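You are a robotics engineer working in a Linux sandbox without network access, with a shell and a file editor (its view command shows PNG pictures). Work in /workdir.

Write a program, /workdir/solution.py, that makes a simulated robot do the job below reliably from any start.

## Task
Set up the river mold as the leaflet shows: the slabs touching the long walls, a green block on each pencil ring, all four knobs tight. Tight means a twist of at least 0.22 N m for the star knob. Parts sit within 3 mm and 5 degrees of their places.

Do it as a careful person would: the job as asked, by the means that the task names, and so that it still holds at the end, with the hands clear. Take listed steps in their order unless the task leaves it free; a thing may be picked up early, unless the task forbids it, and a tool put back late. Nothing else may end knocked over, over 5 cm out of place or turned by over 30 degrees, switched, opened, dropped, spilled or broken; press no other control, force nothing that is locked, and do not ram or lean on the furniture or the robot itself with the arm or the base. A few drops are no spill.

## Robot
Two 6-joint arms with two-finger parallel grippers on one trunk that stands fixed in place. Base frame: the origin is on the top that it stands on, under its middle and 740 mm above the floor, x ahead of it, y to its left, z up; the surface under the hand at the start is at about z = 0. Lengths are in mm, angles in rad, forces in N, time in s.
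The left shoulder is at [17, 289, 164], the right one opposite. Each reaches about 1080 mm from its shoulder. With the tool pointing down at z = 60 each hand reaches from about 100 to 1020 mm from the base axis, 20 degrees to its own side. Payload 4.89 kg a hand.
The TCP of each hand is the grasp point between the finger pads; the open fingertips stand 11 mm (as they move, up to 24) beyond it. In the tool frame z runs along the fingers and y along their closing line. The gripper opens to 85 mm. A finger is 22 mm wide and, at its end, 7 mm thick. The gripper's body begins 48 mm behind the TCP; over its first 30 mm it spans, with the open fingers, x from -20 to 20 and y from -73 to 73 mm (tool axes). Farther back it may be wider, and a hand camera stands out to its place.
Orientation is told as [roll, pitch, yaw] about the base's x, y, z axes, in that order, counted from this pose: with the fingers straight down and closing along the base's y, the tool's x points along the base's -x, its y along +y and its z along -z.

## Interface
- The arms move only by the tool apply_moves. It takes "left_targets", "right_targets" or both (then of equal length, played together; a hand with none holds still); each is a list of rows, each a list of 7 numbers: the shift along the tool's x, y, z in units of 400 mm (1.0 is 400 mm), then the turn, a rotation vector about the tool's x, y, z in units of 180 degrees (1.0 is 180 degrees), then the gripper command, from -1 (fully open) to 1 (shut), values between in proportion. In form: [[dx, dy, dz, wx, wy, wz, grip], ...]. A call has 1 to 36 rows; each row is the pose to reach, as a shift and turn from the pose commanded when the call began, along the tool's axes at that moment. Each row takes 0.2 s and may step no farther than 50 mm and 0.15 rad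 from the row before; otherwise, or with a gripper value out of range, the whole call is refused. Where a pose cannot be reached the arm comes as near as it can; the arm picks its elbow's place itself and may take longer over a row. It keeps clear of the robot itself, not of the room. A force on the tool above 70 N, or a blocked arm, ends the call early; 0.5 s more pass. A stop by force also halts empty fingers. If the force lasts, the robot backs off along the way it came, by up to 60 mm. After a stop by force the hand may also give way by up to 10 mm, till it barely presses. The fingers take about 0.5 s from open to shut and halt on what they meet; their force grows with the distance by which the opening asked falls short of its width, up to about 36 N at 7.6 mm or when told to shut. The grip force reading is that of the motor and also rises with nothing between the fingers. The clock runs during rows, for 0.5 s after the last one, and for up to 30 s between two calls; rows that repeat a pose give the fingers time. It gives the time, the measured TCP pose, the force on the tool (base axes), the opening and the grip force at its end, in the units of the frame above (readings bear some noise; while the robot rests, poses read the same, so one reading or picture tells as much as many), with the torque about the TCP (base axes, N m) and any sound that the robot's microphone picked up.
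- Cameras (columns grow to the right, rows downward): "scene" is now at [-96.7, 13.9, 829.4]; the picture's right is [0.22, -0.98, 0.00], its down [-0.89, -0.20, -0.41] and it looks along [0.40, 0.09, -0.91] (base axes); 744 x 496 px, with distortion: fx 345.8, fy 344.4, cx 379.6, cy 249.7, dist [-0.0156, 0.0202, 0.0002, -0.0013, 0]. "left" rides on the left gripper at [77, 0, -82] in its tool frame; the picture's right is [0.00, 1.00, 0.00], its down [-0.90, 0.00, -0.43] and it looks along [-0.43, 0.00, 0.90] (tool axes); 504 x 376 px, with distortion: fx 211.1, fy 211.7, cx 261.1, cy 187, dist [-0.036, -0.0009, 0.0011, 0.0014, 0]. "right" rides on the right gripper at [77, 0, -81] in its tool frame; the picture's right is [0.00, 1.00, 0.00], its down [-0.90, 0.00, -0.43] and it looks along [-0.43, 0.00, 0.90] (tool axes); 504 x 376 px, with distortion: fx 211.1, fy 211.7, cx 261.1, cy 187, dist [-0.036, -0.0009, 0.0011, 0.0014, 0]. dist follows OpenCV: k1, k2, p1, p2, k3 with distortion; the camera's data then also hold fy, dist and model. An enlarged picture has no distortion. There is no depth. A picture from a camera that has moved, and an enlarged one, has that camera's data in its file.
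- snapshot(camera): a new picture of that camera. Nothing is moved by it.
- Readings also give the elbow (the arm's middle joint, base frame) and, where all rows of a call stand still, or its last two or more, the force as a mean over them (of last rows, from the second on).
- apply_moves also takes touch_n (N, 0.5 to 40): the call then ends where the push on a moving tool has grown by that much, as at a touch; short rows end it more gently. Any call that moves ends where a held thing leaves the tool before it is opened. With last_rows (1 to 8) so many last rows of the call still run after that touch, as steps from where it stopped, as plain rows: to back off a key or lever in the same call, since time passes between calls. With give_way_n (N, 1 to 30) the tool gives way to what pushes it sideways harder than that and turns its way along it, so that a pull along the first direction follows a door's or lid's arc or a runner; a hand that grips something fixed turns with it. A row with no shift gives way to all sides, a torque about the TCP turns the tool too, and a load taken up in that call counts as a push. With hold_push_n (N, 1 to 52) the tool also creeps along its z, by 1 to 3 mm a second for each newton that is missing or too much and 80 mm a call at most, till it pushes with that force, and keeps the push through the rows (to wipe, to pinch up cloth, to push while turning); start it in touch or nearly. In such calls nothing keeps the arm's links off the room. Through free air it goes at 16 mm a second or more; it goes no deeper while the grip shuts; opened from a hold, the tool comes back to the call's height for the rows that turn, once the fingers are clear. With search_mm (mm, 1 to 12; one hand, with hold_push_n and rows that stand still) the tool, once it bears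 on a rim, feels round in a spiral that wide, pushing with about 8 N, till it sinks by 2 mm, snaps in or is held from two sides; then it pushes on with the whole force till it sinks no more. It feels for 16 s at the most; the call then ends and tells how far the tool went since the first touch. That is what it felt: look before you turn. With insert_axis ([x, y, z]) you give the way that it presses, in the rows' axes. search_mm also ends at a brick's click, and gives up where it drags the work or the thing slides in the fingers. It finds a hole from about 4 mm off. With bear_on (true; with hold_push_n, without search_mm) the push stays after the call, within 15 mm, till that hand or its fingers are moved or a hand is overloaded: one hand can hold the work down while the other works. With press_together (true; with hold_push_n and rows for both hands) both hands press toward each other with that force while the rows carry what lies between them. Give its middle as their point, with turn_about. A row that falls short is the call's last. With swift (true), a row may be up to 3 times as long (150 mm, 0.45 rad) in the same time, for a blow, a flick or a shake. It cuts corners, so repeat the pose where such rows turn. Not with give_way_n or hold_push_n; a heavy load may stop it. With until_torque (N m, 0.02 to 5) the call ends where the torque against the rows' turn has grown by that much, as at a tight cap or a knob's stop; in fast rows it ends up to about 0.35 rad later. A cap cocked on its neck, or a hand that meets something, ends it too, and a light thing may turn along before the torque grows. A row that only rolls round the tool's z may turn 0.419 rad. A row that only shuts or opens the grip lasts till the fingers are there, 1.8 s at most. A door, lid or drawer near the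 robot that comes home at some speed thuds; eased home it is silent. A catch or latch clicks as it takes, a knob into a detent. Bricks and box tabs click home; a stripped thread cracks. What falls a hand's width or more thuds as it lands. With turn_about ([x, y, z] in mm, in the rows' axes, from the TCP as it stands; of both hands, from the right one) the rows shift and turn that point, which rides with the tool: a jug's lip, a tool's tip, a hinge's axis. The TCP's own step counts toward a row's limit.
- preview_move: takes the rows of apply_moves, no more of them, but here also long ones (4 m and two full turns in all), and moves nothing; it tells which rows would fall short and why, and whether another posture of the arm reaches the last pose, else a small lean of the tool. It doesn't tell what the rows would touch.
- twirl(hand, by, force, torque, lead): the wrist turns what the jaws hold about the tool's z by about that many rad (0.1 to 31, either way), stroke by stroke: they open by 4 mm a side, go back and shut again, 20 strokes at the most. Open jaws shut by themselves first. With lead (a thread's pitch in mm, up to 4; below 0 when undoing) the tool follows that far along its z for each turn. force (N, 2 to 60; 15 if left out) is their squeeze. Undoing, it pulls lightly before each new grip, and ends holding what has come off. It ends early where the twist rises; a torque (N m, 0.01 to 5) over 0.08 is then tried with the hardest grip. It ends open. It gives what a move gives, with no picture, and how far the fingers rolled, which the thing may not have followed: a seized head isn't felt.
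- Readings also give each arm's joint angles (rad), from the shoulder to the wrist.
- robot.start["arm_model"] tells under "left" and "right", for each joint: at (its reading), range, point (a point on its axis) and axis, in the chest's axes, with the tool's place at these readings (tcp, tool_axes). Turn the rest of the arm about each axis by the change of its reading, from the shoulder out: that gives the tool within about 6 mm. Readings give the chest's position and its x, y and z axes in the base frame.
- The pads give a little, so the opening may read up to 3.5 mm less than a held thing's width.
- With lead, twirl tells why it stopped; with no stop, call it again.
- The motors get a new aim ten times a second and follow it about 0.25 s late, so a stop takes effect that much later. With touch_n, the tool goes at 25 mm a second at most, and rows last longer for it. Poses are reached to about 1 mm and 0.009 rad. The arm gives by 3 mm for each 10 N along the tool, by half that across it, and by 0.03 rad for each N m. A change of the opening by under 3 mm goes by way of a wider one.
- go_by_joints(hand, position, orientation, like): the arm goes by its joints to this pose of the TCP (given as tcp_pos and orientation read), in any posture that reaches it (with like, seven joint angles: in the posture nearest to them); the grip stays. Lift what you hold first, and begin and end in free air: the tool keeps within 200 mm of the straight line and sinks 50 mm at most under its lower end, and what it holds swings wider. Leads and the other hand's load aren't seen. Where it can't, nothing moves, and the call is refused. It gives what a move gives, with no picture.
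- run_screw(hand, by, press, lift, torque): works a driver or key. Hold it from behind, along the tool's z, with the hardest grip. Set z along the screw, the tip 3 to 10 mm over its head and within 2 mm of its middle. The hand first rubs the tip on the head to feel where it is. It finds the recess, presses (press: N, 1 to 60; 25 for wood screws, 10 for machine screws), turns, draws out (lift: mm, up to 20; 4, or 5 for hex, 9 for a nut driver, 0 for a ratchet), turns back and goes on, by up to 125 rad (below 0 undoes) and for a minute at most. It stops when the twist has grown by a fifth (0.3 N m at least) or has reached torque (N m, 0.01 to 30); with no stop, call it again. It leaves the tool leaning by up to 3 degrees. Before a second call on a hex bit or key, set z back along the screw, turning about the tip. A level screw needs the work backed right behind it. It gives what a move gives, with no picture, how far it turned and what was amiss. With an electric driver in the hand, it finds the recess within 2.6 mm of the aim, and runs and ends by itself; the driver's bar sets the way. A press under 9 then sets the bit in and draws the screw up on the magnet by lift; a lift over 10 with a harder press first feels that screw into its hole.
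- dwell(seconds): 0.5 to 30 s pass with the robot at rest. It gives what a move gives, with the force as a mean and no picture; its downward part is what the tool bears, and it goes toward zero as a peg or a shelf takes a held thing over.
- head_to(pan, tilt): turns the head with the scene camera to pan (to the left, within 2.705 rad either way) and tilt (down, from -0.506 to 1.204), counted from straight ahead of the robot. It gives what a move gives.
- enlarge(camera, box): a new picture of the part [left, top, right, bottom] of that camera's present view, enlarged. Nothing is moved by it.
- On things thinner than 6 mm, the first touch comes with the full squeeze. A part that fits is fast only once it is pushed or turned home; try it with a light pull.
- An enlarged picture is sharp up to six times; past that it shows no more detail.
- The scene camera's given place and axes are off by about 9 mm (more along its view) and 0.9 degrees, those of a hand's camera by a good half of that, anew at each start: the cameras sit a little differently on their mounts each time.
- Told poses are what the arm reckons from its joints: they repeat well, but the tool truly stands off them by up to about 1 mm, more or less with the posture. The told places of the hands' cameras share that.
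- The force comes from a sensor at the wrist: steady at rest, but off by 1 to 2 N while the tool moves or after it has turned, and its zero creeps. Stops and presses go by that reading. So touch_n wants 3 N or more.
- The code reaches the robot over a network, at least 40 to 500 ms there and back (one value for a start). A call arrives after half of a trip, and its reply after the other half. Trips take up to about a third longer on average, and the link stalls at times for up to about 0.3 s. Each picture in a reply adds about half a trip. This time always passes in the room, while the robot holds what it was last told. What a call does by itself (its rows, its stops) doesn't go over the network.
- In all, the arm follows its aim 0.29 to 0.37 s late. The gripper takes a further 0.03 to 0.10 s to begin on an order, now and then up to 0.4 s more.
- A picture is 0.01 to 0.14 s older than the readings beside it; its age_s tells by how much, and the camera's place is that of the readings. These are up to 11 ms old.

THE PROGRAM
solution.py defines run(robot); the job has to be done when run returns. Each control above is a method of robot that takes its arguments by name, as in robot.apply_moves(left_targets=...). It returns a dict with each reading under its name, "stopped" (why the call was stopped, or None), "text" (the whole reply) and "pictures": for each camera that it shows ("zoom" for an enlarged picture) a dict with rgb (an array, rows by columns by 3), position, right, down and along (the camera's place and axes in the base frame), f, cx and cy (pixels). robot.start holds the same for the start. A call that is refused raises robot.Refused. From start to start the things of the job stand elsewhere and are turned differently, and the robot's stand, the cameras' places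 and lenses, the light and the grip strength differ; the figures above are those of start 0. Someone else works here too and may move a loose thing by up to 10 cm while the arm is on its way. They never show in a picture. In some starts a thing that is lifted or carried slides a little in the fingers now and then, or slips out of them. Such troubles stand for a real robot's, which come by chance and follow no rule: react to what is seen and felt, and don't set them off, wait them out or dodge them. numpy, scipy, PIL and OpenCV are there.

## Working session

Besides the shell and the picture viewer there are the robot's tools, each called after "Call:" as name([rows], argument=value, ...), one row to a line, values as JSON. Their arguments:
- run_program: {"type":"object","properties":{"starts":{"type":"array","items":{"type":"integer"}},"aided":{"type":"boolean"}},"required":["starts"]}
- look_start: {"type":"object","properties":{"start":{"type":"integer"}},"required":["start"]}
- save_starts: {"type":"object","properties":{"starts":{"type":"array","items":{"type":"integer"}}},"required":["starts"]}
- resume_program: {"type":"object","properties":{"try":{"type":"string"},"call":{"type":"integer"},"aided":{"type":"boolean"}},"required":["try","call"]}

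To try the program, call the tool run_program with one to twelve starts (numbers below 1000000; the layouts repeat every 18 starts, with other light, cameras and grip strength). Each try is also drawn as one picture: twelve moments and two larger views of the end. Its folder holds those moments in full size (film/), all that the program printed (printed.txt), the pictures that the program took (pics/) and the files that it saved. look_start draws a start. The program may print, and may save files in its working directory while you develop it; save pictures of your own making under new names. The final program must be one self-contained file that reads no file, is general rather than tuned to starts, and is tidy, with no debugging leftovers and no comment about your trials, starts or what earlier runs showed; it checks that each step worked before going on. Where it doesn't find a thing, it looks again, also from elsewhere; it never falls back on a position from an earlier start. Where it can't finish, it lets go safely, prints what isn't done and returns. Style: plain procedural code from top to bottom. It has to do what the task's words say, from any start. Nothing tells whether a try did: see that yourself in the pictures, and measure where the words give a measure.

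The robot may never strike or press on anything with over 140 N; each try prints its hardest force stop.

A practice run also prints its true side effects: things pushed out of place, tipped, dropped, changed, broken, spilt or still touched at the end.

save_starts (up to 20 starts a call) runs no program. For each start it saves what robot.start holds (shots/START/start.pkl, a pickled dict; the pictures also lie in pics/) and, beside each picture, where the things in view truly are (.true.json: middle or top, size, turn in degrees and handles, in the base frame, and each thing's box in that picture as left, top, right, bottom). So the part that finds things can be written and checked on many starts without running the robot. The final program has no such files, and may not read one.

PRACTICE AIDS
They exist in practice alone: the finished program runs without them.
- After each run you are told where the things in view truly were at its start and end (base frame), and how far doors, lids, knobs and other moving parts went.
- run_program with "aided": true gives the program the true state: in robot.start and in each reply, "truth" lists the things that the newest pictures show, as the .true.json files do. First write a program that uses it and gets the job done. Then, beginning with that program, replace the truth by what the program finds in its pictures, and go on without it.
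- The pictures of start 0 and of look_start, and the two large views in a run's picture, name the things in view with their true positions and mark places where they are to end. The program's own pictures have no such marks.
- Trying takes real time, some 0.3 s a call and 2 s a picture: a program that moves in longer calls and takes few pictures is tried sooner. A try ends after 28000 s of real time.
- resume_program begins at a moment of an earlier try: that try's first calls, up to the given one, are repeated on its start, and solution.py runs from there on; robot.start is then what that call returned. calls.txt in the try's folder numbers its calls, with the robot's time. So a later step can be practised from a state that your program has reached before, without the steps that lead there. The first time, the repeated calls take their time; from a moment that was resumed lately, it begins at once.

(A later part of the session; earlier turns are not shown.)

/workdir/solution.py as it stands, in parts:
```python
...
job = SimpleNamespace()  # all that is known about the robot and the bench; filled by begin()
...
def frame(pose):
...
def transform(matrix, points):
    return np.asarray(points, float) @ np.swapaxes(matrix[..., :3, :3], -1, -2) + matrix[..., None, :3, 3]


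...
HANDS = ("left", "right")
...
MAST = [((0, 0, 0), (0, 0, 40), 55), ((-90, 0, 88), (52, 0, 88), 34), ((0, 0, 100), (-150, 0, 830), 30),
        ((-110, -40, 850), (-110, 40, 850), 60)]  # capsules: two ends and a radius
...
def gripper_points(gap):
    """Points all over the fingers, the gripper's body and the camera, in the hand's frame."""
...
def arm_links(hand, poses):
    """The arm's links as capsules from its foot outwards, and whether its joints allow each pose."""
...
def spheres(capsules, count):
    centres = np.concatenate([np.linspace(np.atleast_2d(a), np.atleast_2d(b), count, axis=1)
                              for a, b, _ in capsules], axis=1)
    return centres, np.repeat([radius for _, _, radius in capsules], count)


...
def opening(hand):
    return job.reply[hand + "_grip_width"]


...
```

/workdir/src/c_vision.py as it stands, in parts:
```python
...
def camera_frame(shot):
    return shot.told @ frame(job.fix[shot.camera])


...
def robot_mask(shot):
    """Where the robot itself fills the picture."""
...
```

```bash
cd /workdir && cat src/c_vision.py src/e_begin.py tools/dev.py tools/collect.py
```

```text
# ---------------------------------------------------------------- pictures

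MOUNT = np.array([[0, 0.90259, 0.43051, -76.9], [1, 0, 0, 0], [0, 0.43051, -0.90259, 82], [0, 0, 0, 1]])


def camera_frame(shot):
    return shot.told @ frame(job.fix[shot.camera])


def to_pixels(shot, points_in_camera):
    depth = np.maximum(points_in_camera[..., 2:], 1.0)
    return points_in_camera[..., :2] / depth * shot.f + shot.centre


def project(shot, points):
    return to_pixels(shot, transform(inv(camera_frame(shot)), points))


def sample(image, pixels):
    """The nearest pixels' values; beyond the picture, those of its border."""
    return image[np.int32(np.clip(pixels[..., 1] + 0.5, 0, image.shape[0] - 1)),
                 np.int32(np.clip(pixels[..., 0] + 0.5, 0, image.shape[1] - 1))]


def robot_mask(shot):
    """Where the robot itself fills the picture."""
    capsules = MAST[:3] + [link for hand in HANDS for link in arm_links(hand, job.aim[hand][None])[0]]
    centres, radii = spheres(capsules, 16)
    centres, radii = centres[0], radii + 8.0
    for hand in HANDS:
        points = gripper_points(opening(hand))
        points = points[points[:, 2] < 75] if hand == shot.camera else points
        centres = np.vstack([centres, transform(frame(job.aim[hand]), points)])
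        radii = np.r_[radii, np.full(len(points), 5.0 if hand == shot.camera else 16.0)]
    centres = transform(inv(camera_frame(shot)), centres)
    rows, columns = shot.rgb.shape[:2]
    rays = at_height((grid(np.arange(1.5, rows, 4), np.arange(1.5, columns, 4))[:, ::-1] - shot.centre) / shot.f, 1)
    tangent = np.sqrt(np.maximum(norm(centres, axis=1) ** 2 - radii ** 2, 1))
    hits = np.float32(rays / norm(rays, axis=1)[:, None]) @ np.float32(centres / tangent[:, None]).T
    hidden = np.uint8(hits.max(1) > 1).reshape(len(np.arange(1.5, rows, 4)), -1)
    return cv2.resize(cv2.morphologyEx(hidden, cv2.MORPH_CLOSE, np.ones((3, 3))), (columns, rows)) > 0


def look(camera, at=None, zoom=1.0):
    """A picture without distortion; with at, enlarged about that point."""
    if at is None:
        picture = job.robot.snapshot(camera=camera)["pictures"][camera]
    else:
        lens = job.lens[camera]
        size = np.array(lens["rgb"].shape[1::-1])
        x, y, z = transform(inv(frame(job.aim[camera]) @ MOUNT @ frame(job.fix[camera])), [at])[0]
        middle = np.clip(np.array([x, y]) / z * lens["f"] + (lens["cx"], lens["cy"]),
                         size / zoom / 2, size - size / zoom / 2)
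        box = np.r_[middle - size / zoom / 2, middle + size / zoom / 2]
        picture = job.robot.enlarge(camera=camera, box=[int(v) for v in box])["pictures"]["zoom"]
    told = np.eye(4)
    told[:3, :3] = Rotation.from_matrix(np.c_[picture["right"], picture["down"], picture["along"]]).as_matrix()
    told[:3, 3] = picture["position"]
    f, border = picture["f"], 24
    lens = np.array([[f, 0, picture["cx"]], [0, picture.get("fy", f), picture["cy"]], [0, 0, 1]])
    ideal = np.array([[f, 0, picture["cx"] + border], [0, f, picture["cy"] + border], [0, 0, 1]])
    rows, columns = picture["rgb"].shape[:2]
    u, v = cv2.initUndistortRectifyMap(lens, np.array(picture.get("dist", [0] * 5), float), None, ideal,
                                       (columns + 2 * border, rows + 2 * border), cv2.CV_32F)
    rgb = cv2.remap(np.float32(picture["rgb"]), u, v, cv2.INTER_CUBIC, borderMode=cv2.BORDER_REPLICATE)
    shot = SimpleNamespace(camera=camera, rgb=np.maximum(rgb, 0), f=f, centre=ideal[:2, 2], told=told)
    if camera in HANDS:  # the camera's place tells the hand's pose more finely than the readings do
        pose = pose_of(told @ inv(MOUNT))
        pose[5] = job.aim[camera][5] + wrap(pose[5] - job.aim[camera][5])
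        job.bias[camera] += 0.3 * (measured(camera) - pose)[:3]
        job.aim[camera] = pose
    shot.seen = (u > 1) & (u < columns - 2) & (v > 1) & (v < rows - 2) & ~robot_mask(shot)
    return shot


def colours(shot):
    """How much each pixel looks like each material (0 to 1), judged against the bench's blue."""
    def ramp(value, low, high):
        return np.clip((value - low) / (high - low), 0, 1)

    logs = np.log(cv2.GaussianBlur(shot.rgb, (0, 0), 0.8) + 8)
    if shot.camera not in job.blue:
        pixels = project(shot, at_height(grid(*np.linspace(*job.bench, 60).T), 0))
        values = sample(logs, pixels)[sample(shot.seen, pixels)]
        warmth = values[:, 0] - values[:, 2]
        job.blue[shot.camera] = np.median(values[warmth < np.percentile(warmth, 15) + 0.08], axis=0)
    red, green, blue = np.moveaxis(logs - job.blue[shot.camera], -1, 0)
    warm, leafy = red - blue, ramp(green - (red + blue) / 2, 0.2, 0.35)
    bench = np.float32(ramp(warm, 0.17, 0.09) * ramp(red, -0.8, -0.5) * ramp(red, 0.5, 0.35) * (1 - leafy))
    weight = bench * shot.seen + np.float32(1e-3)
    light = red - cv2.blur(np.float32(red) * bench * shot.seen, (121, 121)) / cv2.blur(weight, (121, 121))
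    wood = ramp(warm, 0.42, 0.56) * (1 - leafy)
    plain = (1 - wood) * (1 - leafy)
    return {"bench": bench, "wood": wood, "green": leafy,
            "white": plain * (1 - bench) * ramp(light, 0.1, 0.5),
            "paper": ramp(warm, 0.62, 0.5) * (1 - bench) * ramp(red, 0.0, 0.3),
            "black": plain * np.maximum(1 - bench, ramp(light, -0.3, -0.5)) * ramp(light, 0.45, 0.2)}


def silhouette(shot, points, grow=2):
    mask = np.zeros(shot.seen.shape, np.uint8)
    points = transform(inv(camera_frame(shot)), points)
    pixels = to_pixels(shot, points[points[:, 2] > 10])
    if len(pixels) > 2:
        hull = cv2.convexHull(np.int32(np.round(pixels)))
        cv2.fillConvexPoly(mask, hull, 1)
        cv2.polylines(mask, [hull], True, 1, 2 * grow)
    return mask > 0


def body_of(kind, place):
    rim = np.vstack([kind.outline, along_outline(kind.outline, 30)[0]])
    return transform(place, np.vstack([at_height(rim, 0), at_height(rim, kind.height)]))


# ---------------------------------------------------------------- finding shapes in pictures

def search_outline(shot, likeness, seen, outline, margin, positions, turns):
    """For each position, the turn at which the colour best fills the outline and ends at it, and a score."""
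    rim, normals = along_outline(outline, 40)
    inside, outside = np.float32(likeness * seen), np.float32(np.where(seen, likeness, 0.3))
    to_camera = inv(camera_frame(shot))
    middles = np.float32(transform(to_camera, positions))[:, None]
    scores = []
    for turn in turns:
        inner, outer = (np.float32(at_height(rim + side * margin * normals, 0) @ (to_camera @ turn)[:3, :3].T)
                        for side in (-1, 1))
        scores.append(sample(inside, to_pixels(shot, middles + inner)).mean(1)
                      - sample(outside, to_pixels(shot, middles + outer)).mean(1))
    return np.argmax(scores, axis=0), np.max(scores, axis=0)


def trace_edge(shot, feature, in_camera, reach):
    """Looks for an edge within reach (mm) of where it is expected. Gives the model's points that
    are in view, the pixels found for them, the edge's normals there and which were clear."""
    points = feature.points.copy()
    if feature.foot is not None:
        points[((inv(in_camera)[:3, 3] - points) * feature.normals).sum(1) > 0, 2] = feature.foot
    pixels, ahead, outward = (to_pixels(shot, transform(in_camera, points + step))
                              for step in (0, np.cross((0, 0, 1), feature.normals), feature.normals))
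    normals = (ahead - pixels)[:, ::-1] * (1, -1)
    normals /= np.maximum(norm(normals, axis=1), 1e-9)[:, None]
    normals *= np.sign(((outward - pixels) * normals).sum(1))[:, None]
    wide = np.clip(reach * shot.f / np.maximum(transform(in_camera, points)[:, 2], 40), 1.5, 40)[:, None]
    keep = sample(shot.seen, pixels + 3 * normals) & sample(shot.seen, pixels - 3 * normals)
    points, pixels, normals, wide = points[keep], pixels[keep], normals[keep], wide[keep]
    if not keep.any():
        return points, pixels, normals, np.zeros(0, bool)
    steps = np.arange(-wide.max() - 3, wide.max() + 3, 0.25)
    across = pixels[:, None] + steps[:, None] * normals[:, None]
    image = cv2.GaussianBlur(shot.rgb @ feature.mix, (0, 0), 0.7)
    profile = ndimage.map_coordinates(image, [across[..., 1], across[..., 0]], order=1, mode="nearest")
    slope = 4 * ndimage.gaussian_filter1d(profile, 2.5, axis=1, order=1)
    answer = {"falls": -slope, "rises": slope, "changes": abs(slope),
              "line": -12 * ndimage.gaussian_filter1d(slope, 3, axis=1, order=1)}[feature.look]
    peaks = (answer >= np.roll(answer, 1, 1)) & (answer > np.roll(answer, -1, 1)) & (abs(steps) < wide)
    best = np.argmax(answer * peaks * (1 - 0.5 * (steps / wide) ** 2), axis=1)
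    rows = np.arange(len(best))
    before, top, after = (answer[rows, (best + k) % len(steps)] for k in (-1, 0, 1))
    offset = steps[best] + 0.125 * np.clip((after - before) / np.maximum(2 * top - before - after, 1e-6), -1, 1)
    return points, pixels + offset[:, None] * normals, normals, peaks[rows, best] & (top > 2.5)


def fit_edges(shots, edges, in_camera, spread, reaches):
    """Finds the numbers x, each about 0 +- spread, at which in_camera(x, shot) lays the edges onto
    the pictures. Gives x and the share of the edges in view that agree."""
    spread = np.array(spread, float)
    x = np.zeros(len(spread))

    def misses(scaled):
        return np.concatenate([((to_pixels(shot, transform(in_camera(scaled * spread, shot), points)) - pixels)
                                * normals).sum(1)[clear] for shot, (points, pixels, normals, clear) in traces])

    for reach in reaches:
        traces = [(shot, [np.concatenate(parts) for parts in zip(*[
            trace_edge(shot, feature, in_camera(x * spread, shot), reach) for feature in edges])]) for shot in shots]
        if len(misses(x)) < 12:
            return x * spread, 0.0
        for _ in range(3):
            scale = max(0.4, 1.5 * np.percentile(abs(misses(x)), 70))
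            weight = 1 / np.sqrt(scale ** 2 + misses(x) ** 2)
            x = least_squares(lambda y: np.r_[misses(y) * weight, y], x, method="lm", max_nfev=40).x
    return x * spread, (abs(misses(x)) < 1.3).sum() / sum(len(trace[3]) for _, trace in traces)


def fit_on_bench(shot, kind, place, reaches=(5, 3, 1.5)):
    """Refines the place of something that stands level."""
    start = inv(camera_frame(shot)) @ place
    x, share = fit_edges([shot], kind.edges, lambda x, _: start @ shift(x[0], x[1], yaw=x[2]), (5, 5, 0.2), reaches)
    return place @ shift(x[0], x[1], yaw=x[2]), share


def candidates(shot, likeness, seen, kind, step=3.0):
    """Places on the bench where the picture may show this kind of thing, the likeliest first."""
    (near, right), (far, left) = job.bench
    cells = at_height(grid(np.arange(near, far, step), np.arange(right, left, step)), kind.height)
    filled = cv2.dilate(np.uint8(likeness * seen > 0.5), np.ones((3, 3)))
    cells = cells[sample(filled, project(shot, cells + (10 * (kind.name == "knob"), 0, 0))) > 0]
    if not len(cells):
        return
    turns = [shift(yaw=yaw) for yaw in np.arange(0, kind.period + 1e-6, 14 / kind.length)]
    margin = min(4.5, np.ptp(kind.outline[:, 1]) / 3)
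    best, scores = search_outline(shot, likeness, seen, kind.outline, margin, cells, turns)
    while scores.max() > 0.4:
        k = np.argmax(scores)
        yield shift(*cells[k, :2]) @ turns[best[k]], scores[k]
        along, across, _ = abs(transform(turns[best[k]].T, cells - cells[k])).T
        scores[(along < kind.length / 2 + 8) & (across < np.ptp(kind.outline[:, 1]) / 2 + 8)] = 0


def find_bench(shot):
    cells = grid(np.arange(-200, 1000, 2.0), np.arange(-800, 1000, 2.0))
    pixels = project(shot, at_height(cells, 0))
    blue = sample(colours(shot)["bench"] * shot.seen, pixels).reshape(600, -1) > 0.5
    blue = cv2.morphologyEx(np.uint8(blue), cv2.MORPH_OPEN, np.ones((15, 15)))
    xs, ys = np.flatnonzero(blue.sum(1) > 40), np.flatnonzero(blue.sum(0) > 40)
    if len(xs) < 200 or len(ys) < 200:
        raise Trouble("the bench isn't in view")
    job.bench = cells.reshape(600, -1, 2)[[xs[0], xs[-1]], [ys[0], ys[-1]]]


def find_plate(shot):
    for place, _ in candidates(shot, colours(shot)["white"], shot.seen, KIT["plate"], 5.0):
        place, share = fit_on_bench(shot, KIT["plate"], place, (8, 5))
        if share > 0.5:
            job.plate = place
            return
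    raise Trouble("the mold's plate isn't in view")


def find_leaflet(shot):
    """The leaflet leans behind the plate, facing the robot."""
    feet = grid(np.arange(job.plate[0, 3] + 100, job.bench[1, 0] - 100, 3),
                np.arange(job.bench[0, 1] + 200, job.bench[1, 1] - 200, 4), [0])
    yaws = np.arange(-0.3, 0.3, 0.02)
    best, scores = search_outline(shot, colours(shot)["paper"], shot.seen, SHEET, 4, feet,
                                  [shift(pitch=SHEET_PITCH, yaw=yaw) for yaw in yaws])
    if scores.max() < 0.3:
        raise Trouble("the leaflet isn't in view")
    job.leaflet = shift(*feet[np.argmax(scores)], yaw=yaws[best[np.argmax(scores)]])


def calibrate(hand):
    """Sees the plate from four sides, which tells its place and how the camera sits on the hand."""
    park(OTHER[hand])
    shots = []
    for yaw in np.radians([-80, 0, 85, 165]) * (1 if hand == "right" else -1):
        travel(hand, np.r_[job.plate[:2, 3] - 35 * np.array([np.cos(yaw), np.sin(yaw)]), 190, 0, 0, yaw], 85)
        shots.append(look(hand))
    plate = job.plate

    def in_camera(x, shot):
        return inv(shot.told @ frame(x[:6])) @ plate @ frame(x[6:])

    x, share = fit_edges(shots, KIT["plate"].edges, in_camera,
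                         [5, 5, 5, 0.01, 0.01, 0.01, 20, 20, 0.01, 0.001, 0.001, 0.03], (30, 15, 6, 3, 2))
    if share < 0.7:
        raise Trouble(f"the {hand} camera doesn't make out the plate")
    job.fix[hand], job.plate = x[:6], plate @ shift(x[6], x[7], yaw=x[11])
    job.plate_for[hand] = job.plate
    return shots


def calibrate_scene(shot):
    job.fix["scene"], _ = fit_edges([shot], KIT["plate"].edges, lambda x, _: inv(shot.told @ frame(x)) @ job.plate,
                                    [6, 6, 10, 0.015, 0.015, 0.015], (30, 15, 6, 4))


def begin(robot):
    start = robot.start
    vars(job).clear()
    vars(job).update(
        robot=robot, reply=start, lens=start["pictures"], loose=[], placed=[], blue={}, plate_for={},
        fix={camera: np.zeros(6) for camera in HANDS + ("scene",)}, load=dict.fromkeys(HANDS),
        bias={hand: np.zeros(3) for hand in HANDS}, gap=dict.fromkeys(HANDS, 85.0),
        base={hand: np.add(start["arm_model"][hand]["point"][0], start["chest position"]) for hand in HANDS})
    job.aim = {hand: measured(hand) for hand in HANDS}
    job.bench = np.array([job.base["right"][:2], job.base["left"][:2] + (400, 0)])  # until it is seen


def get_bearings():
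    for hand in HANDS:
        straight(hand, raised(job.aim[hand], max(0, 320 - job.aim[hand][2])))
        straight(hand, raised(PARK[hand], 20), rest=2)
    shot = look("scene")
    find_bench(shot)
    find_plate(shot)
    find_leaflet(shot)
    for hand in ("right", "left"):
        calibrate(hand)
    calibrate_scene(shot)
    find_bench(shot)
    find_leaflet(shot)



# ---- development hooks
import pickle, time, copy, traceback
np.set_printoptions(suppress=True, precision=2, linewidth=200)
LOG = []; DEV = SimpleNamespace(tag='', truth=[], calls=0)
class Rec:
    def __init__(s, r): s.r = r; s.start = r.start
    def __getattr__(s, n):
        def f(**k):
            r = getattr(s.r, n)(**k); DEV.calls += 1
            if 'truth' in r: DEV.truth = r['truth']
            extra = [l for l in r['text'].split('\n') if not l.startswith(('left_', 'right_', 'chest', 'head', 'clock', 'taken', 'left joints', 'right joints'))]
            if extra and n not in ('snapshot', 'enlarge'): print('   [%d %s t=%s]' % (DEV.calls, n, r.get('clock')), ' | '.join(extra)[:330])
            return r
        return f
def state():
    return copy.deepcopy({k: v for k, v in vars(job).items() if k not in ('robot', 'lens', 'reply')} | {'reply': {k: v for k, v in job.reply.items() if k not in ('pictures', 'truth')}}, {id(k): k for k in KIT.values()})
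_look = look
def look(camera, *a, **k):
    aim = job.aim[camera].copy() if camera in HANDS else None
    s = _look(camera, *a, **k)
    c = copy.copy(s); c.rgb = np.uint8(np.clip(s.rgb + .5, 0, 255))
    LOG.append(dict(shot=c, job=state(), truth=DEV.truth, tag=DEV.tag, call=DEV.calls, by=[f.name for f in traceback.extract_stack()[-5:-1]], drift=None if aim is None else job.aim[camera] - aim))
    return s
def pp(T):
    p = pose_of(T) if np.ndim(T) == 2 else np.array(T); return np.r_[p[:3], np.degrees(p[3:])]
_run = run
def run(robot):
    t0 = time.time(); c0 = time.process_time()
    try: _run(Rec(robot))
    finally:
        pickle.dump(LOG, open('log.pkl', 'wb'))
        print('real', round(time.time() - t0), 'cpu', round(time.process_time() - c0), 'pictures', len(LOG)); print(' ' * 2500)
NAMES={'walnut slab':'slab','long wall':'long wall','short wall':'short wall','clamp bar':'bar','hold-down block':'block','star knob':'knob'}
def from_truth(t):
    k=KIT[NAMES[t['name']]]
    return SimpleNamespace(kind=k,frame=shift(t['centre'][0],t['centre'][1],yaw=np.radians(t['yaw']+(90 if k.name in('short wall','bar') else 0))))
def absorb():
    for t in DEV.truth:
        if t['name'] in NAMES and t['foot_top_z'][0]<3:
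            p=from_truth(t)
            same=[q for q in job.loose if q.kind is p.kind]
            near=min(same,key=lambda q:norm(q.frame[:2,3]-p.frame[:2,3]),default=None)
            d=norm(near.frame[:2,3]-p.frame[:2,3]) if near else 999
            if d<15: near.frame=p.frame
            elif len(same)<COUNTS[p.kind.name]: job.loose.append(p)
            else:
                c=[q for q in same if all(norm(q.frame[:2,3]-np.array(u['centre'][:2]))>5 for u in DEV.truth)]
                near=min(c,key=lambda q:norm(q.frame[:2,3]-p.frame[:2,3]))
                print('MOVED',p.kind.name,pp(near.frame),pp(p.frame),DEV.tag,job.reply['clock']); near.frame=p.frame
def run(robot):
    begin(robot); DEV.truth=robot.start['truth']; absorb()
    get_bearings(); absorb()
    print('bench',job.bench.ravel(),'leaflet',pp(job.leaflet))
    for h in HANDS: print(h,'fix',pp(job.fix[h]),'plate',pp(job.plate_for[h]),job.bias[h])
    DEV.tag='survey'; look('scene'); absorb()
    park('left'); look('left'); absorb(); look('right'); absorb()
    travel('right',np.array([280,-100,250,0,0,0.])); look('right'); absorb(); look('scene'); absorb()
    print(len(job.loose))
    for name in COUNTS:
      for n,part in enumerate([p for p in job.loose if p.kind.name==name][:2]):
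        kind=part.kind; hand='left' if name in('long wall','slab') else 'right'
        try:
            park(OTHER[hand]); gap=kind.width+10
            def choose():
                z=kind.height-kind.bite+finger_reach(kind.width)
                ys=[0] if kind.length>50 else np.arange(7)*LOBE
                G=np.array([pose_of(part.frame@shift(yaw=y-(np.pi/2 if name=='knob' else 0))@shift(kind.grip_x,kind.grip_y,z,yaw=f)) for y in ys for f in (0,np.pi)])
                c=clearance(hand,G,gap,obstacles(part)); k=np.argmax(np.minimum(c,10)-abs(G[:,5]))
                if c[k]<2: raise Trouble('no grasp %s'%c.max())
                return G[k]
            g=choose()
            DEV.tag='hover '+name
            travel(hand,pose_of(frame(g)@(shift(-35,0,130) if kind.length>200 else shift(0,0,90))),85); look(hand); absorb(); g=choose()
            DEV.tag='pre '+name
            travel(hand,raised(g,kind.bite+12),gap); look(hand); absorb(); g=choose()
            straight(hand,raised(g,kind.bite+12))
            ok=straight(hand,g,step=5,touch_n=8); set_gap(hand,0)
            print(name,pp(part.frame),ok,'width',opening(hand),job.reply[hand+'_wrist_force'],job.reply[hand+'_gripper_force'])
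            job.loose.remove(part) if False else None
            job.loose=[p for p in job.loose if p is not part]; part.held=inv(frame(job.aim[hand]))@part.frame; job.load[hand]=part
            DEV.tag='shut '+name; look(hand)
            straight(hand,raised(g,60))
            s=1-2*n
            T={'long wall':shift(0,85*s,100,yaw=np.pi*n),'short wall':shift(136*s,0,70,yaw=np.pi/2),'slab':shift(0,22*s,105,yaw=np.pi*n),'bar':shift(70*s,0,102,yaw=np.pi/2),'block':shift(70*s,53,80),'knob':shift(70*s,85,103)}[name]
            T=job.plate@T; goal=pose_of(T@inv(part.held))
            if hand=='right': goal[5]=0
            travel(hand,goal)
            DEV.tag='held '+name; look(hand)
            now=frame(job.aim[hand])@part.held; c=transform(now,[(0,0,kind.height/2)])[0]
            print('   held: expected',c,pp(now)[5],[(t['centre'],t['yaw'],t['tilt']) for t in DEV.truth if NAMES.get(t['name'])==name and t['centre'][2]>40],opening(hand))
            DEV.tag='heldzoom '+name; look(hand,at=transform(frame(job.aim[hand]),[(0 if kind.length<50 else -70,0,-10)])[0],zoom=3.5)
            travel(hand,raised(g,60)); straight(hand,raised(g,8)); straight(hand,raised(g,-3),step=3,touch_n=5)
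            print('   down at',job.aim[hand][2]-g[2],job.reply[hand+'_wrist_force'])
            set_gap(hand,gap); job.load[hand]=None; job.loose.append(part); straight(hand,raised(g,60))
        except Trouble as e:
            print('TROUBLE',name,pp(part.frame),e,opening(hand))
            if job.load[hand]:
                job.load[hand]=None; job.loose.append(part); set_gap(hand,85); straight(hand,raised(job.aim[hand],60),rest=3); DEV.tag='lost '+name; look(hand); print([t for t in DEV.truth if NAMES.get(t['name'])==name]); absorb()
```

View /workdir/start0/pics/000_scene.png

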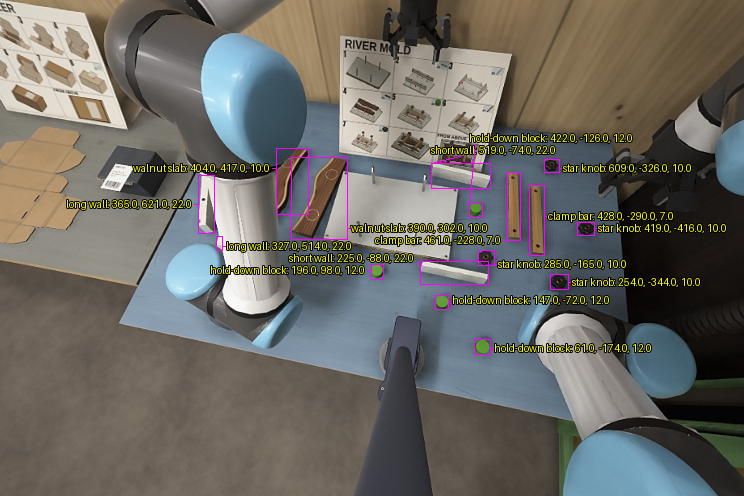

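```bash
cd /workdir && cat tmp/t1.py tools/montage.py; ls runs/*/pics | head -120; cat shots/0/pics/*scene.true.json | head -60
```

```text
import sys,pickle,time; sys.path.insert(0,'.'); sys.path.insert(0,'tools')
from solution import *
from montage import montage
class Fake:
    def __init__(s,d): s.start=d
    def snapshot(s,camera): return s.start
ims=[]
for s in range(18):
    d=pickle.load(open(f'shots/{s}/start.pkl','rb')); begin(Fake(d)); t=time.time()
    shot=look('scene'); find_bench(shot); find_plate(shot); find_leaflet(shot)
    print(s,job.bench.ravel(),pp(job.plate),pp(job.leaflet),round(time.time()-t,1), arm_links('right',job.aim['right'][None])[0][4][0]-d['right_elbow'])
    if s in(0,5,12):
      for shot in (shot,look('right')):
        im=np.uint8(np.clip(shot.rgb,0,255)); im[~shot.seen]=im[~shot.seen]//2+np.uint8([90,0,0])
        cv2.polylines(im,[np.int32(project(shot,transform(job.leaflet@shift(pitch=SHEET_PITCH),at_height(SHEET,0))))],True,(0,255,0)); ims.append(im)
montage('tmp/m1.png',ims[::2]+ims[1::2],3,0.8)
import sys
from PIL import Image, ImageDraw
def montage(out, files, cols, scale=1.0, labels=True):
    ims=[Image.open(f).convert('RGB') if isinstance(f,str) else Image.fromarray(f) for f in files]
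    ims=[i.resize((int(i.width*scale),int(i.height*scale)),Image.LANCZOS) for i in ims]
    w=max(i.width for i in ims);h=max(i.height for i in ims)
    rows=(len(ims)+cols-1)//cols
    M=Image.new('RGB',(w*cols,h*rows))
    d=ImageDraw.Draw(M)
    for k,i in enumerate(ims):
        M.paste(i,(k%cols*w,k//cols*h))
        if labels and isinstance(files[k],str): d.text((k%cols*w+3,k//cols*h+3),files[k][-30:],fill=(255,255,0))
    M.save(out)
if __name__=='__main__':
    montage(sys.argv[1],sys.argv[4:],int(sys.argv[2]),float(sys.argv[3]))
runs/001_start0/pics:
000_left.json
000_left.png
000_right.json
000_right.png
000_scene.json
000_scene.png
003_zoom.json
003_zoom.png
004_zoom.json
004_zoom.png
005_zoom.json
005_zoom.png
006_zoom.json
006_zoom.png
007_zoom.json
007_zoom.png
008_zoom.json
008_zoom.png
010_zoom.json
010_zoom.png
011_zoom.json
011_zoom.png
012_zoom.json
012_zoom.png
013_zoom.json
013_zoom.png
014_zoom.json
014_zoom.png

runs/003_start0/pics:
000_left.json
000_left.png
000_right.json
000_right.png
000_scene.json
000_scene.png
002_left.json
002_left.png
007_left.json
007_left.png
013_left.json
013_left.png
019_left.json
019_left.png
024_left.json
024_left.png
025_scene.json
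025_scene.png
026_zoom.json
026_zoom.png
028_zoom.json
028_zoom.png
031_left.json
031_left.png
032_zoom.json
032_zoom.png
033_zoom.json
033_zoom.png
037_left.json
037_left.png
039_left.json
039_left.png
041_left.json
041_left.png
042_zoom.json
042_zoom.png
043_zoom.json
043_zoom.png
046_left.json
046_left.png
047_zoom.json
047_zoom.png
049_left.json
049_left.png
050_zoom.json
050_zoom.png
053_right.json
053_right.png
054_zoom.json
054_zoom.png
056_right.json
056_right.png
057_zoom.json
057_zoom.png
060_right.json
060_right.png
061_zoom.json
061_zoom.png
062_zoom.json
062_zoom.png
064_right.json
064_right.png
065_zoom.json
065_zoom.png
071_right.json
071_right.png
072_zoom.json
072_zoom.png
074_zoom.json
074_zoom.png
077_right.json
077_right.png

runs/004_start0/pics:
000_left.json
000_left.png
000_right.json
000_right.png
000_scene.json
000_scene.png
005_scene.json
005_scene.png
007_scene.json
007_scene.png
009_scene.json
009_scene.png
011_scene.json
011_scene.png
013_scene.json
{"time_s": 0.0, "things": [{"name": "walnut slab", "centre": [390.0, 302.0, 10.0], "size": [258.0, 63.0, 20.0], "yaw": 173.0, "tilt": 0, "foot_top_z": [0.0, 20.0], "box": [291, 157, 347, 239]}, {"name": "long wall", "centre": [327.0, 514.0, 22.0], "size": [300.0, 20.0, 44.0], "yaw": 5.0, "tilt": 0, "foot_top_z": [0.0, 44.0], "box": [216, 236, 222, 250]}, {"name": "short wall", "centre": [519.0, -74.0, 22.0], "size": [12.0, 159.0, 44.0], "yaw": -5.0, "tilt": 0, "foot_top_z": [0.0, 44.0], "box": [431, 163, 490, 188]}, {"name": "clamp bar", "centre": [428.0, -290.0, 7.0], "size": [26.0, 208.0, 14.0], "yaw": -87.0, "tilt": 0, "foot_top_z": [0.0, 14.0], "box": [529, 185, 544, 255]}, {"name": "walnut slab", "centre": [404.0, 417.0, 10.0], "size": [258.0, 63.0, 20.0], "yaw": -5.0, "tilt": 0, "foot_top_z":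 [0.0, 20.0], "box": [276, 148, 308, 214]}, {"name": "long wall", "centre": [365.0, 621.0, 22.0], "size": [300.0, 20.0, 44.0], "yaw": -160.0, "tilt": 0, "foot_top_z": [0.0, 44.0], "box": [198, 175, 214, 233]}, {"name": "short wall", "centre": [225.0, -88.0, 22.0], "size": [12.0, 159.0, 44.0], "yaw": 178.0, "tilt": 0, "foot_top_z": [0.0, 44.0], "box": [420, 261, 488, 284]}, {"name": "clamp bar", "centre": [461.0, -228.0, 7.0], "size": [26.0, 208.0, 14.0], "yaw": 94.0, "tilt": 0, "foot_top_z": [0.0, 14.0], "box": [507, 172, 520, 240]}, {"name": "hold-down block", "centre": [196.0, 98.0, 12.0], "size": [30.0, 30.0, 24.0], "yaw": 43.0, "tilt": 0, "foot_top_z": [0.0, 24.0], "box": [371, 264, 383, 279]}, {"name": "hold-down block", "centre": [61.0, -174.0, 12.0], "size": [30.0, 30.0, 24.0], "yaw": -98.0, "tilt": 0, "foot_top_z": [0.0, 24.0], "box": [474, 339, 490, 354]}, {"name": "hold-down block", "centre": [147.0, -72.0, 12.0], "size": [30.0, 30.0, 24.0], "yaw": 17.0, "tilt": 0, "foot_top_z": [0.0, 24.0], "box": [435, 295, 448, 309]}, {"name": "hold-down block", "centre": [422.0, -126.0, 12.0], "size": [30.0, 30.0, 24.0], "yaw": -45.0, "tilt": 0, "foot_top_z": [0.0, 24.0], "box": [469, 203, 482, 217]}, {"name": "star knob", "centre": [419.0, -416.0, 10.0], "size": [37.0, 37.0, 19.0], "yaw": -16.0, "tilt": 0, "foot_top_z": [0.0, 19.0], "box": [577, 222, 594, 235]}, {"name": "star knob", "centre": [254.0, -344.0, 10.0], "size": [37.0, 37.0, 19.0], "yaw": 71.0, "tilt": 0, "foot_top_z": [0.0, 19.0], "box": [550, 274, 568, 289]}, {"name": "star knob", "centre": [609.0, -326.0, 10.0], "size": [37.0, 37.0, 19.0], "yaw": 14.0, "tilt": 0, "foot_top_z": [0.0, 19.0], "box": [544, 159, 559, 172]}, {"name": "star knob", "centre": [285.0, -165.0, 10.0], "size": [37.0, 37.0, 19.0], "yaw":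 122.0, "tilt": 0, "foot_top_z": [0.0, 19.0], "box": [478, 250, 494, 265]}]}
```

```bash
cd /workdir && python - <<'E'
import re
p='src/c_vision.py'; s=open(p).read()
old=s[s.index('def robot_mask'):s.index('    centres = transform(inv(camera_frame(shot)), centres)')]
new='''def robot_mask(shot):
    """Where the robot itself fills the picture."""
    capsules = MAST[:3] + [link for hand in HANDS for link in arm_links(hand, job.aim[hand][None])[0]]
    capsules += [(base, base + (0, 0, 40), 70) for base in job.base.values()]
    centres, radii = spheres(capsules, 16)
    centres, radii = centres[0], radii + 10.0
    for hand in HANDS:
        points = gripper_points(opening(hand))
        points = points[points[:, 2] < 60] if hand == shot.camera else points
        centres = np.vstack([centres, transform(frame(job.aim[hand]), points)])
        radii = np.r_[radii, np.full(len(points), 4.0 if hand == shot.camera else 16.0)]
'''
s=s.replace(old,new)
s=s.replace('''    blue = cv2.morphologyEx(np.uint8(blue), cv2.MORPH_OPEN, np.ones((15, 15)))
''','''    patches, _ = ndimage.label(cv2.morphologyEx(np.uint8(blue), cv2.MORPH_OPEN, np.ones((11, 11))))
    blue = patches == 1 + np.argmax(np.bincount(patches.ravel(), minlength=2)[1:])
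''')
open(p,'w').write(s)
E
cat > build.sh <<'E'
#!/bin/sh
# usage: build.sh [extra files]
cd /workdir && cat src/*.py "$@" > solution.py
E
chmod +x build.sh; ./build.sh tools/collect.py tools/dev.py; python tmp/t1.py
```

```text
0 [ -44. -528.  770.  310.] [373.37  81.75   0.     0.     0.    91.42] [563.37  72.     0.     0.     0.     2.29] 2.3 [[ 0.38 -0.07  0.51]]
1 [ -52. -506.  750.  678.] [368.22  86.1    0.     0.     0.    89.03] [552.22  78.     0.     0.     0.    -2.29] 2.5 [[-0.12 -0.1  -0.28]]Traceback (most recent call last):
  File "/workdir/tmp/t1.py", line 10, in <module>
    shot=look('scene'); find_bench(shot); find_plate(shot); find_leaflet(shot)
                                                            ~~~~~~~~~~~~^^^^^^
  File "/workdir/solution.py", line 625, in find_leaflet
    raise Trouble("the leaflet isn't in view")
solution.Trouble: the leaflet isn't in view
```

```bash
cd /workdir && python - <<'E'
p='src/c_vision.py'; s=open(p).read()
s=s.replace('''    blue = patches == 1 + np.argmax(np.bincount(patches.ravel(), minlength=2)[1:])
''','''    blue = (patches > 0) & (np.bincount(patches.ravel())[patches] > 2000)
''')
open(p,'w').write(s)
E
./build.sh tools/collect.py tools/dev.py; python tmp/t1.py; python - <<'E'
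import pickle
for s in range(18):
    d=pickle.load(open(f'/workdir/shots/{s}/start.pkl','rb')); print(s,d['head pan, tilt'],d['left_tcp_pos'],d['right_tcp_pos'],d['left_orientation'],d['right_orientation'])
E
```

```text
0 [ -50. -528.  770.  660.] [373.37  81.75   0.     0.     0.    91.41] [563.37  72.     0.     0.     0.     2.29] 2.5 [[ 0.38 -0.07  0.51]]
1 [ -52. -506.  750.  686.] [368.22  86.1    0.     0.     0.    89.03] [552.22  78.     0.     0.     0.    -2.29] 2.5 [[-0.12 -0.1  -0.28]]
2 [ -70. -502.  740.  704.] [356.    94.23   0.     0.     0.    88.66] [504.   106.     0.     0.     0.    -3.44] 2.7 [[-0.47 -0.09  0.05]]
3 [ -56. -502.  736.  688.] [360.88  95.13   0.     0.     0.    90.23] [538.88 110.     0.     0.     0.    -1.15] 2.6 [[-0.14  0.42 -0.35]]
4 [ -42. -506.  764.  694.] [381.28  94.92   0.     0.     0.    90.43] [538.28  94.     0.     0.     0.    -4.58] 2.7 [[-0.34 -0.44 -0.66]]
5 [ -32. -484.  762.  706.] [384.91 108.16   0.     0.     0.    90.  ] [562.91 144.     0.     0.     0.     1.15] 2.5 [[-0.01  0.52  0.31]]
6 [ -54. -498.  744.  700.] [367.53  97.49   0.     0.     0.    90.56] [554.53 158.     0.     0.     0.     1.15] 2.6 [[ 0.17 -0.14  0.4 ]]
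7 [ -50. -516.  762.  700.] [376.47  99.23   0.     0.     0.    90.46] [566.47 152.     0.     0.     0.     2.29] 2.4 [[-0.32 -0.19 -0.26]]
8 [ -56. -522.  756.  672.] [369.83  81.09   0.     0.     0.    90.86] [514.83 118.     0.     0.     0.    -1.15] 2.6 [[-0.18  0.09  0.6 ]]
9 [ -50. -492.  726.  682.] [359.46  94.36   0.     0.     0.    90.03] [525.46 140.     0.     0.     0.     0.  ] 2.4 [[ 0.1  -0.25  0.51]]
10 [ -40. -502.  764.  696.] [378.86  94.54   0.     0.     0.    89.58] [550.86 178.     0.     0.     0.    -5.73] 2.5 [[-0.03  0.39 -0.3 ]]
11 [ -62. -498.  742.  704.] [363.3  102.26   0.     0.     0.    90.49] [535.3  130.     0.     0.     0.    -1.15] 2.4 [[0.52 0.13 0.01]]
12 [ -42. -488.  726.  678.] [363.23  96.48   0.     0.     0.    90.29] [544.23 208.     0.     0.     0.     0.  ] 2.4 [[ 0.36 -0.25 -0.14]]
13 [ -46. -498.  752.  702.] [374.17  98.08   0.     0.     0.    89.22] [534.17  62.     0.     0.     0.     0.  ] 2.6 [[ 0.54  0.23 -0.31]]
14 [ -70. -542.  718.  654.] [349.62  52.94   0.     0.     0.    90.21] [506.62 130.     0.     0.     0.    -1.15] 2.5 [[ 0.23 -0.76  0.16]]
15 [ -48. -530.  770.  694.] [380.48  89.82   0.     0.     0.    90.13] [564.48  58.     0.     0.     0.    -2.29] 2.6 [[ 0.58 -0.35  0.29]]
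16 [ -46. -496.  754.  698.] [372.53  97.35   0.     0.     0.    89.16] [559.53  88.     0.     0.     0.    -1.15] 2.5 [[0.11 0.19 0.47]]
17 [ -62. -504.  712.  662.] [346.52  82.46   0.     0.     0.    90.4 ] [524.52 144.     0.     0.     0.     3.44] 2.6 [[-0.09 -0.66  0.15]]
0 [0.216, 1.15] [640.9, 91.0, 280.0] [323.1, -348.2, 298.4] [0.0, 0.0, 0.0] [0.0, 0.0, 0.002]
1 [0.157, 1.089] [541.8, 145.4, 347.2] [479.5, -291.1, 303.0] [0.0, 0.002, 0.002] [0.0, 0.0, 0.0]
2 [0.188, 1.082] [553.5, 91.1, 324.1] [562.2, -301.3, 346.6] [0.0, 0.0, 0.0] [-0.002, 0.0, 0.002]
3 [0.099, 1.1] [467.3, 84.4, 372.4] [492.6, -377.3, 278.3] [0.0, 0.0, -0.002] [-0.003, 0.0, 0.002]
4 [0.209, 1.107] [597.2, 150.5, 293.9] [584.1, -384.3, 305.2] [0.0, 0.0, 0.0] [-0.001, -0.002, 0.0]
5 [0.045, 1.054] [640.5, 93.5, 282.5] [467.4, -416.3, 324.0] [0.0, 0.0, 0.0] [0.0, -0.002, 0.001]
6 [0.188, 1.098] [542.4, 143.4, 279.2] [511.8, -387.3, 284.3] [0.0, 0.0, 0.002] [-0.005, 0.0, 0.0]
7 [0.129, 1.108] [560.9, 6.4, 319.3] [470.0, -481.3, 288.3] [0.0, 0.0, 0.002] [-0.002, -0.002, 0.0]
8 [0.239, 1.012] [557.4, 67.1, 376.0] [477.9, -402.1, 312.1] [0.0, 0.002, 0.002] [-0.002, 0.0, 0.002]
9 [0.22, 1.103] [388.6, -2.8, 375.9] [335.0, -336.1, 328.3] [0.0, 0.0, 0.002] [0.0, 0.0, 0.0]
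10 [0.243, 1.124] [559.9, 38.9, 326.4] [336.1, -335.1, 377.0] [0.0, 0.0, 0.002] [0.0, -0.002, 0.002]
11 [0.147, 1.124] [548.4, 119.3, 285.7] [470.4, -306.0, 360.2] [0.0, 0.0, 0.0] [0.0, 0.0, 0.0]
12 [0.087, 1.098] [386.0, -40.0, 331.9] [297.0, -369.8, 322.6] [0.0, 0.0, 0.0] [0.002, 0.002, 0.002]
13 [0.173, 1.108] [559.0, 48.4, 318.7] [338.2, -333.1, 376.8] [0.0, 0.0, 0.0] [0.0, -0.004, 0.002]
14 [0.147, 1.082] [560.6, -23.5, 313.7] [486.4, -530.4, 382.0] [0.0, 0.002, 0.0] [0.0, 0.0, 0.0]
15 [0.134, 1.07] [472.0, -49.7, 294.0] [285.9, -379.8, 301.2] [0.0, 0.0, 0.0] [0.0, 0.002, 0.003]
16 [0.143, 1.127] [474.3, 14.4, 296.4] [326.3, -344.9, 323.0] [0.0, 0.002, 0.001] [0.0, 0.0, 0.0]
17 [0.103, 1.08] [541.3, 147.3, 368.1] [494.6, -264.5, 370.3] [0.0, 0.0, 0.0] [0.0, -0.002, 0.0]
```

Call:
run_program(starts=[1,2], aided=true)

```text
start 1: the program crashed; ended at 58 s after 27 calls; force stops 0; side effects: none; picture: runs/007_start1/film.png
truly, at the start (base frame, mm): walnut slab middle [392.0, 317.0, 10.0], turned 180.0 degrees; long wall middle [378.0, 582.0, 22.0], turned -171.0 degrees; short wall middle [366.0, -126.0, 22.0], turned -73.0 degrees; clamp bar middle [431.0, -441.0, 7.0], turned -86.0 degrees; walnut slab middle [336.0, 419.0, 10.0], turned -4.0 degrees; long wall middle [517.0, 507.0, 22.0], turned 173.0 degrees; short wall middle [202.0, -66.0, 22.0], turned -33.0 degrees; clamp bar middle [508.0, -351.0, 7.0], turned -111.0 degrees; hold-down block middle [279.0, -225.0, 12.0], turned -48.0 degrees; hold-down block middle [489.0, -176.0, 12.0], turned -33.0 degrees; hold-down block middle [222.0, 178.0, 12.0], turned -109.0 degrees; hold-down block middle [424.0, -194.0, 12.0], turned -179.0 degrees; star knob middle [84.0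, -122.0, 10.0], turned -38.0 degrees; star knob middle [178.0, -272.0, 10.0], turned -122.0 degrees; star knob middle [289.0, -359.0, 10.0], turned -89.0 degrees; star knob middle [564.0, -182.0, 10.0], turned 22.0 degrees
truly, at the end (base frame, mm): walnut slab middle [392.0, 317.0, 10.0], turned 180.0 degrees; long wall middle [378.0, 582.0, 22.0], turned -171.0 degrees; short wall middle [366.0, -126.0, 22.0], turned -73.0 degrees; clamp bar middle [431.0, -441.0, 7.0], turned -86.0 degrees; walnut slab middle [336.0, 419.0, 10.0], turned -4.0 degrees; long wall middle [517.0, 507.0, 22.0], turned 173.0 degrees; short wall middle [202.0, -66.0, 22.0], turned -33.0 degrees; clamp bar middle [508.0, -351.0, 7.0], turned -111.0 degrees; hold-down block middle [279.0, -225.0, 12.0], turned -48.0 degrees; hold-down block middle [489.0, -176.0, 12.0], turned -33.0 degrees; hold-down block middle [222.0, 178.0, 12.0], turned -109.0 degrees; hold-down block middle [424.0, -194.0, 12.0], turned -179.0 degrees; star knob middle [84.0, -122.0, 10.0], turned -38.0 degrees; star knob middle [178.0, -272.0, 10.0], turned -122.0 degrees; star knob middle [289.0, -359.0, 10.0], turned -89.0 degrees; star knob middle [564.0, -182.0, 10.0], turned 22.0 degrees
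                                                                                                                                                                                                                                                                                                                                                                                                                                                                                                                                                                                                                                                                                                                                                                                                                                                                                                                                                                                                                                                                                                                                                                                                                                                                                                                                                                                                                                                                                                                                                                                                                                                                                                                                                                                                                                                 
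Traceback (most recent call last):
  File "solution.py", line 777, in run
    try: _run(Rec(robot))
         ~~~~^^^^^^^^^^^^
  File "solution.py", line 706, in run
    travel('right',np.array([280,-100,250,0,0,0.])); look('right'); absorb(); look('scene'); absorb()
    ~~~~~~^^^^^^^^^^^^^^^^^^^^^^^^^^^^^^^^^^^^^^^^^
  File "solution.py", line 363, in travel
    raise Trouble(f"no room for the {hand} hand at {np.round(goal[:3])}")
<run_path>.Trouble: no room for the right hand at [ 280. -100.  250.]

start 2: the program crashed; ended at 59 s after 27 calls; force stops 0; side effects: none; picture: runs/007_start2/film.png
truly, at the start (base frame, mm): walnut slab middle [159.0, 273.0, 10.0], turned 17.0 degrees; long wall middle [425.0, 615.0, 22.0], turned 172.0 degrees; short wall middle [386.0, -98.0, 22.0], turned 79.0 degrees; clamp bar middle [552.0, -252.0, 7.0], turned -76.0 degrees; walnut slab middle [361.0, 394.0, 10.0], turned -1.0 degrees; long wall middle [514.0, 469.0, 22.0], turned 4.0 degrees; short wall middle [345.0, -186.0, 22.0], turned -103.0 degrees; clamp bar middle [349.0, -332.0, 7.0], turned -87.0 degrees; hold-down block middle [195.0, -25.0, 12.0], turned 63.0 degrees; hold-down block middle [231.0, 32.0, 12.0], turned 47.0 degrees; hold-down block middle [226.0, 93.0, 12.0], turned -164.0 degrees; hold-down block middle [492.0, -377.0, 12.0], turned -171.0 degrees; star knob middle [181.0, -94.0, 10.0], turned -148.0 degrees; star knob middle [398.0, -437.0, 10.0], turned 106.0 degrees; star knob middle [305.0, -262.0, 10.0], turned -56.0 degrees; star knob middle [151.0, -224.0, 10.0], turned -119.0 degrees
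truly, at the end (base frame, mm): walnut slab middle [159.0, 273.0, 10.0], turned 17.0 degrees; long wall middle [425.0, 615.0, 22.0], turned 172.0 degrees; short wall middle [386.0, -98.0, 22.0], turned 79.0 degrees; clamp bar middle [552.0, -252.0, 7.0], turned -76.0 degrees; walnut slab middle [361.0, 394.0, 10.0], turned -1.0 degrees; long wall middle [514.0, 469.0, 22.0], turned 4.0 degrees; short wall middle [345.0, -186.0, 22.0], turned -103.0 degrees; clamp bar middle [349.0, -332.0, 7.0], turned -87.0 degrees; hold-down block middle [195.0, -25.0, 12.0], turned 63.0 degrees; hold-down block middle [231.0, 32.0, 12.0], turned 47.0 degrees; hold-down block middle [226.0, 93.0, 12.0], turned -164.0 degrees; hold-down block middle [492.0, -377.0, 12.0], turned -171.0 degrees; star knob middle [181.0, -94.0, 10.0], turned -148.0 degrees; star knob middle [398.0, -437.0, 10.0], turned 106.0 degrees; star knob middle [305.0, -262.0, 10.0], turned -56.0 degrees; star knob middle [151.0, -224.0, 10.0], turned -119.0 degrees
                                                                                                                                                                                                                                                                                                                                                                                                                                                                                                                                                                                                                                                                                                                                                                                                                                                                                                                                                                                                                                                                                                                                                                                                                                                                                                                                                                                                              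                                                                                                                                                                                                                                                                                                                                                                                                                                   
Traceback (most recent call last):
  File "solution.py", line 777, in run
    try: _run(Rec(robot))
         ~~~~^^^^^^^^^^^^
  File "solution.py", line 706, in run
    travel('right',np.array([280,-100,250,0,0,0.])); look('right'); absorb(); look('scene'); absorb()
    ~~~~~~^^^^^^^^^^^^^^^^^^^^^^^^^^^^^^^^^^^^^^^^^
  File "solution.py", line 363, in travel
    raise Trouble(f"no room for the {hand} hand at {np.round(goal[:3])}")
<run_path>.Trouble: no room for the right hand at [ 280. -100.  250.]
```

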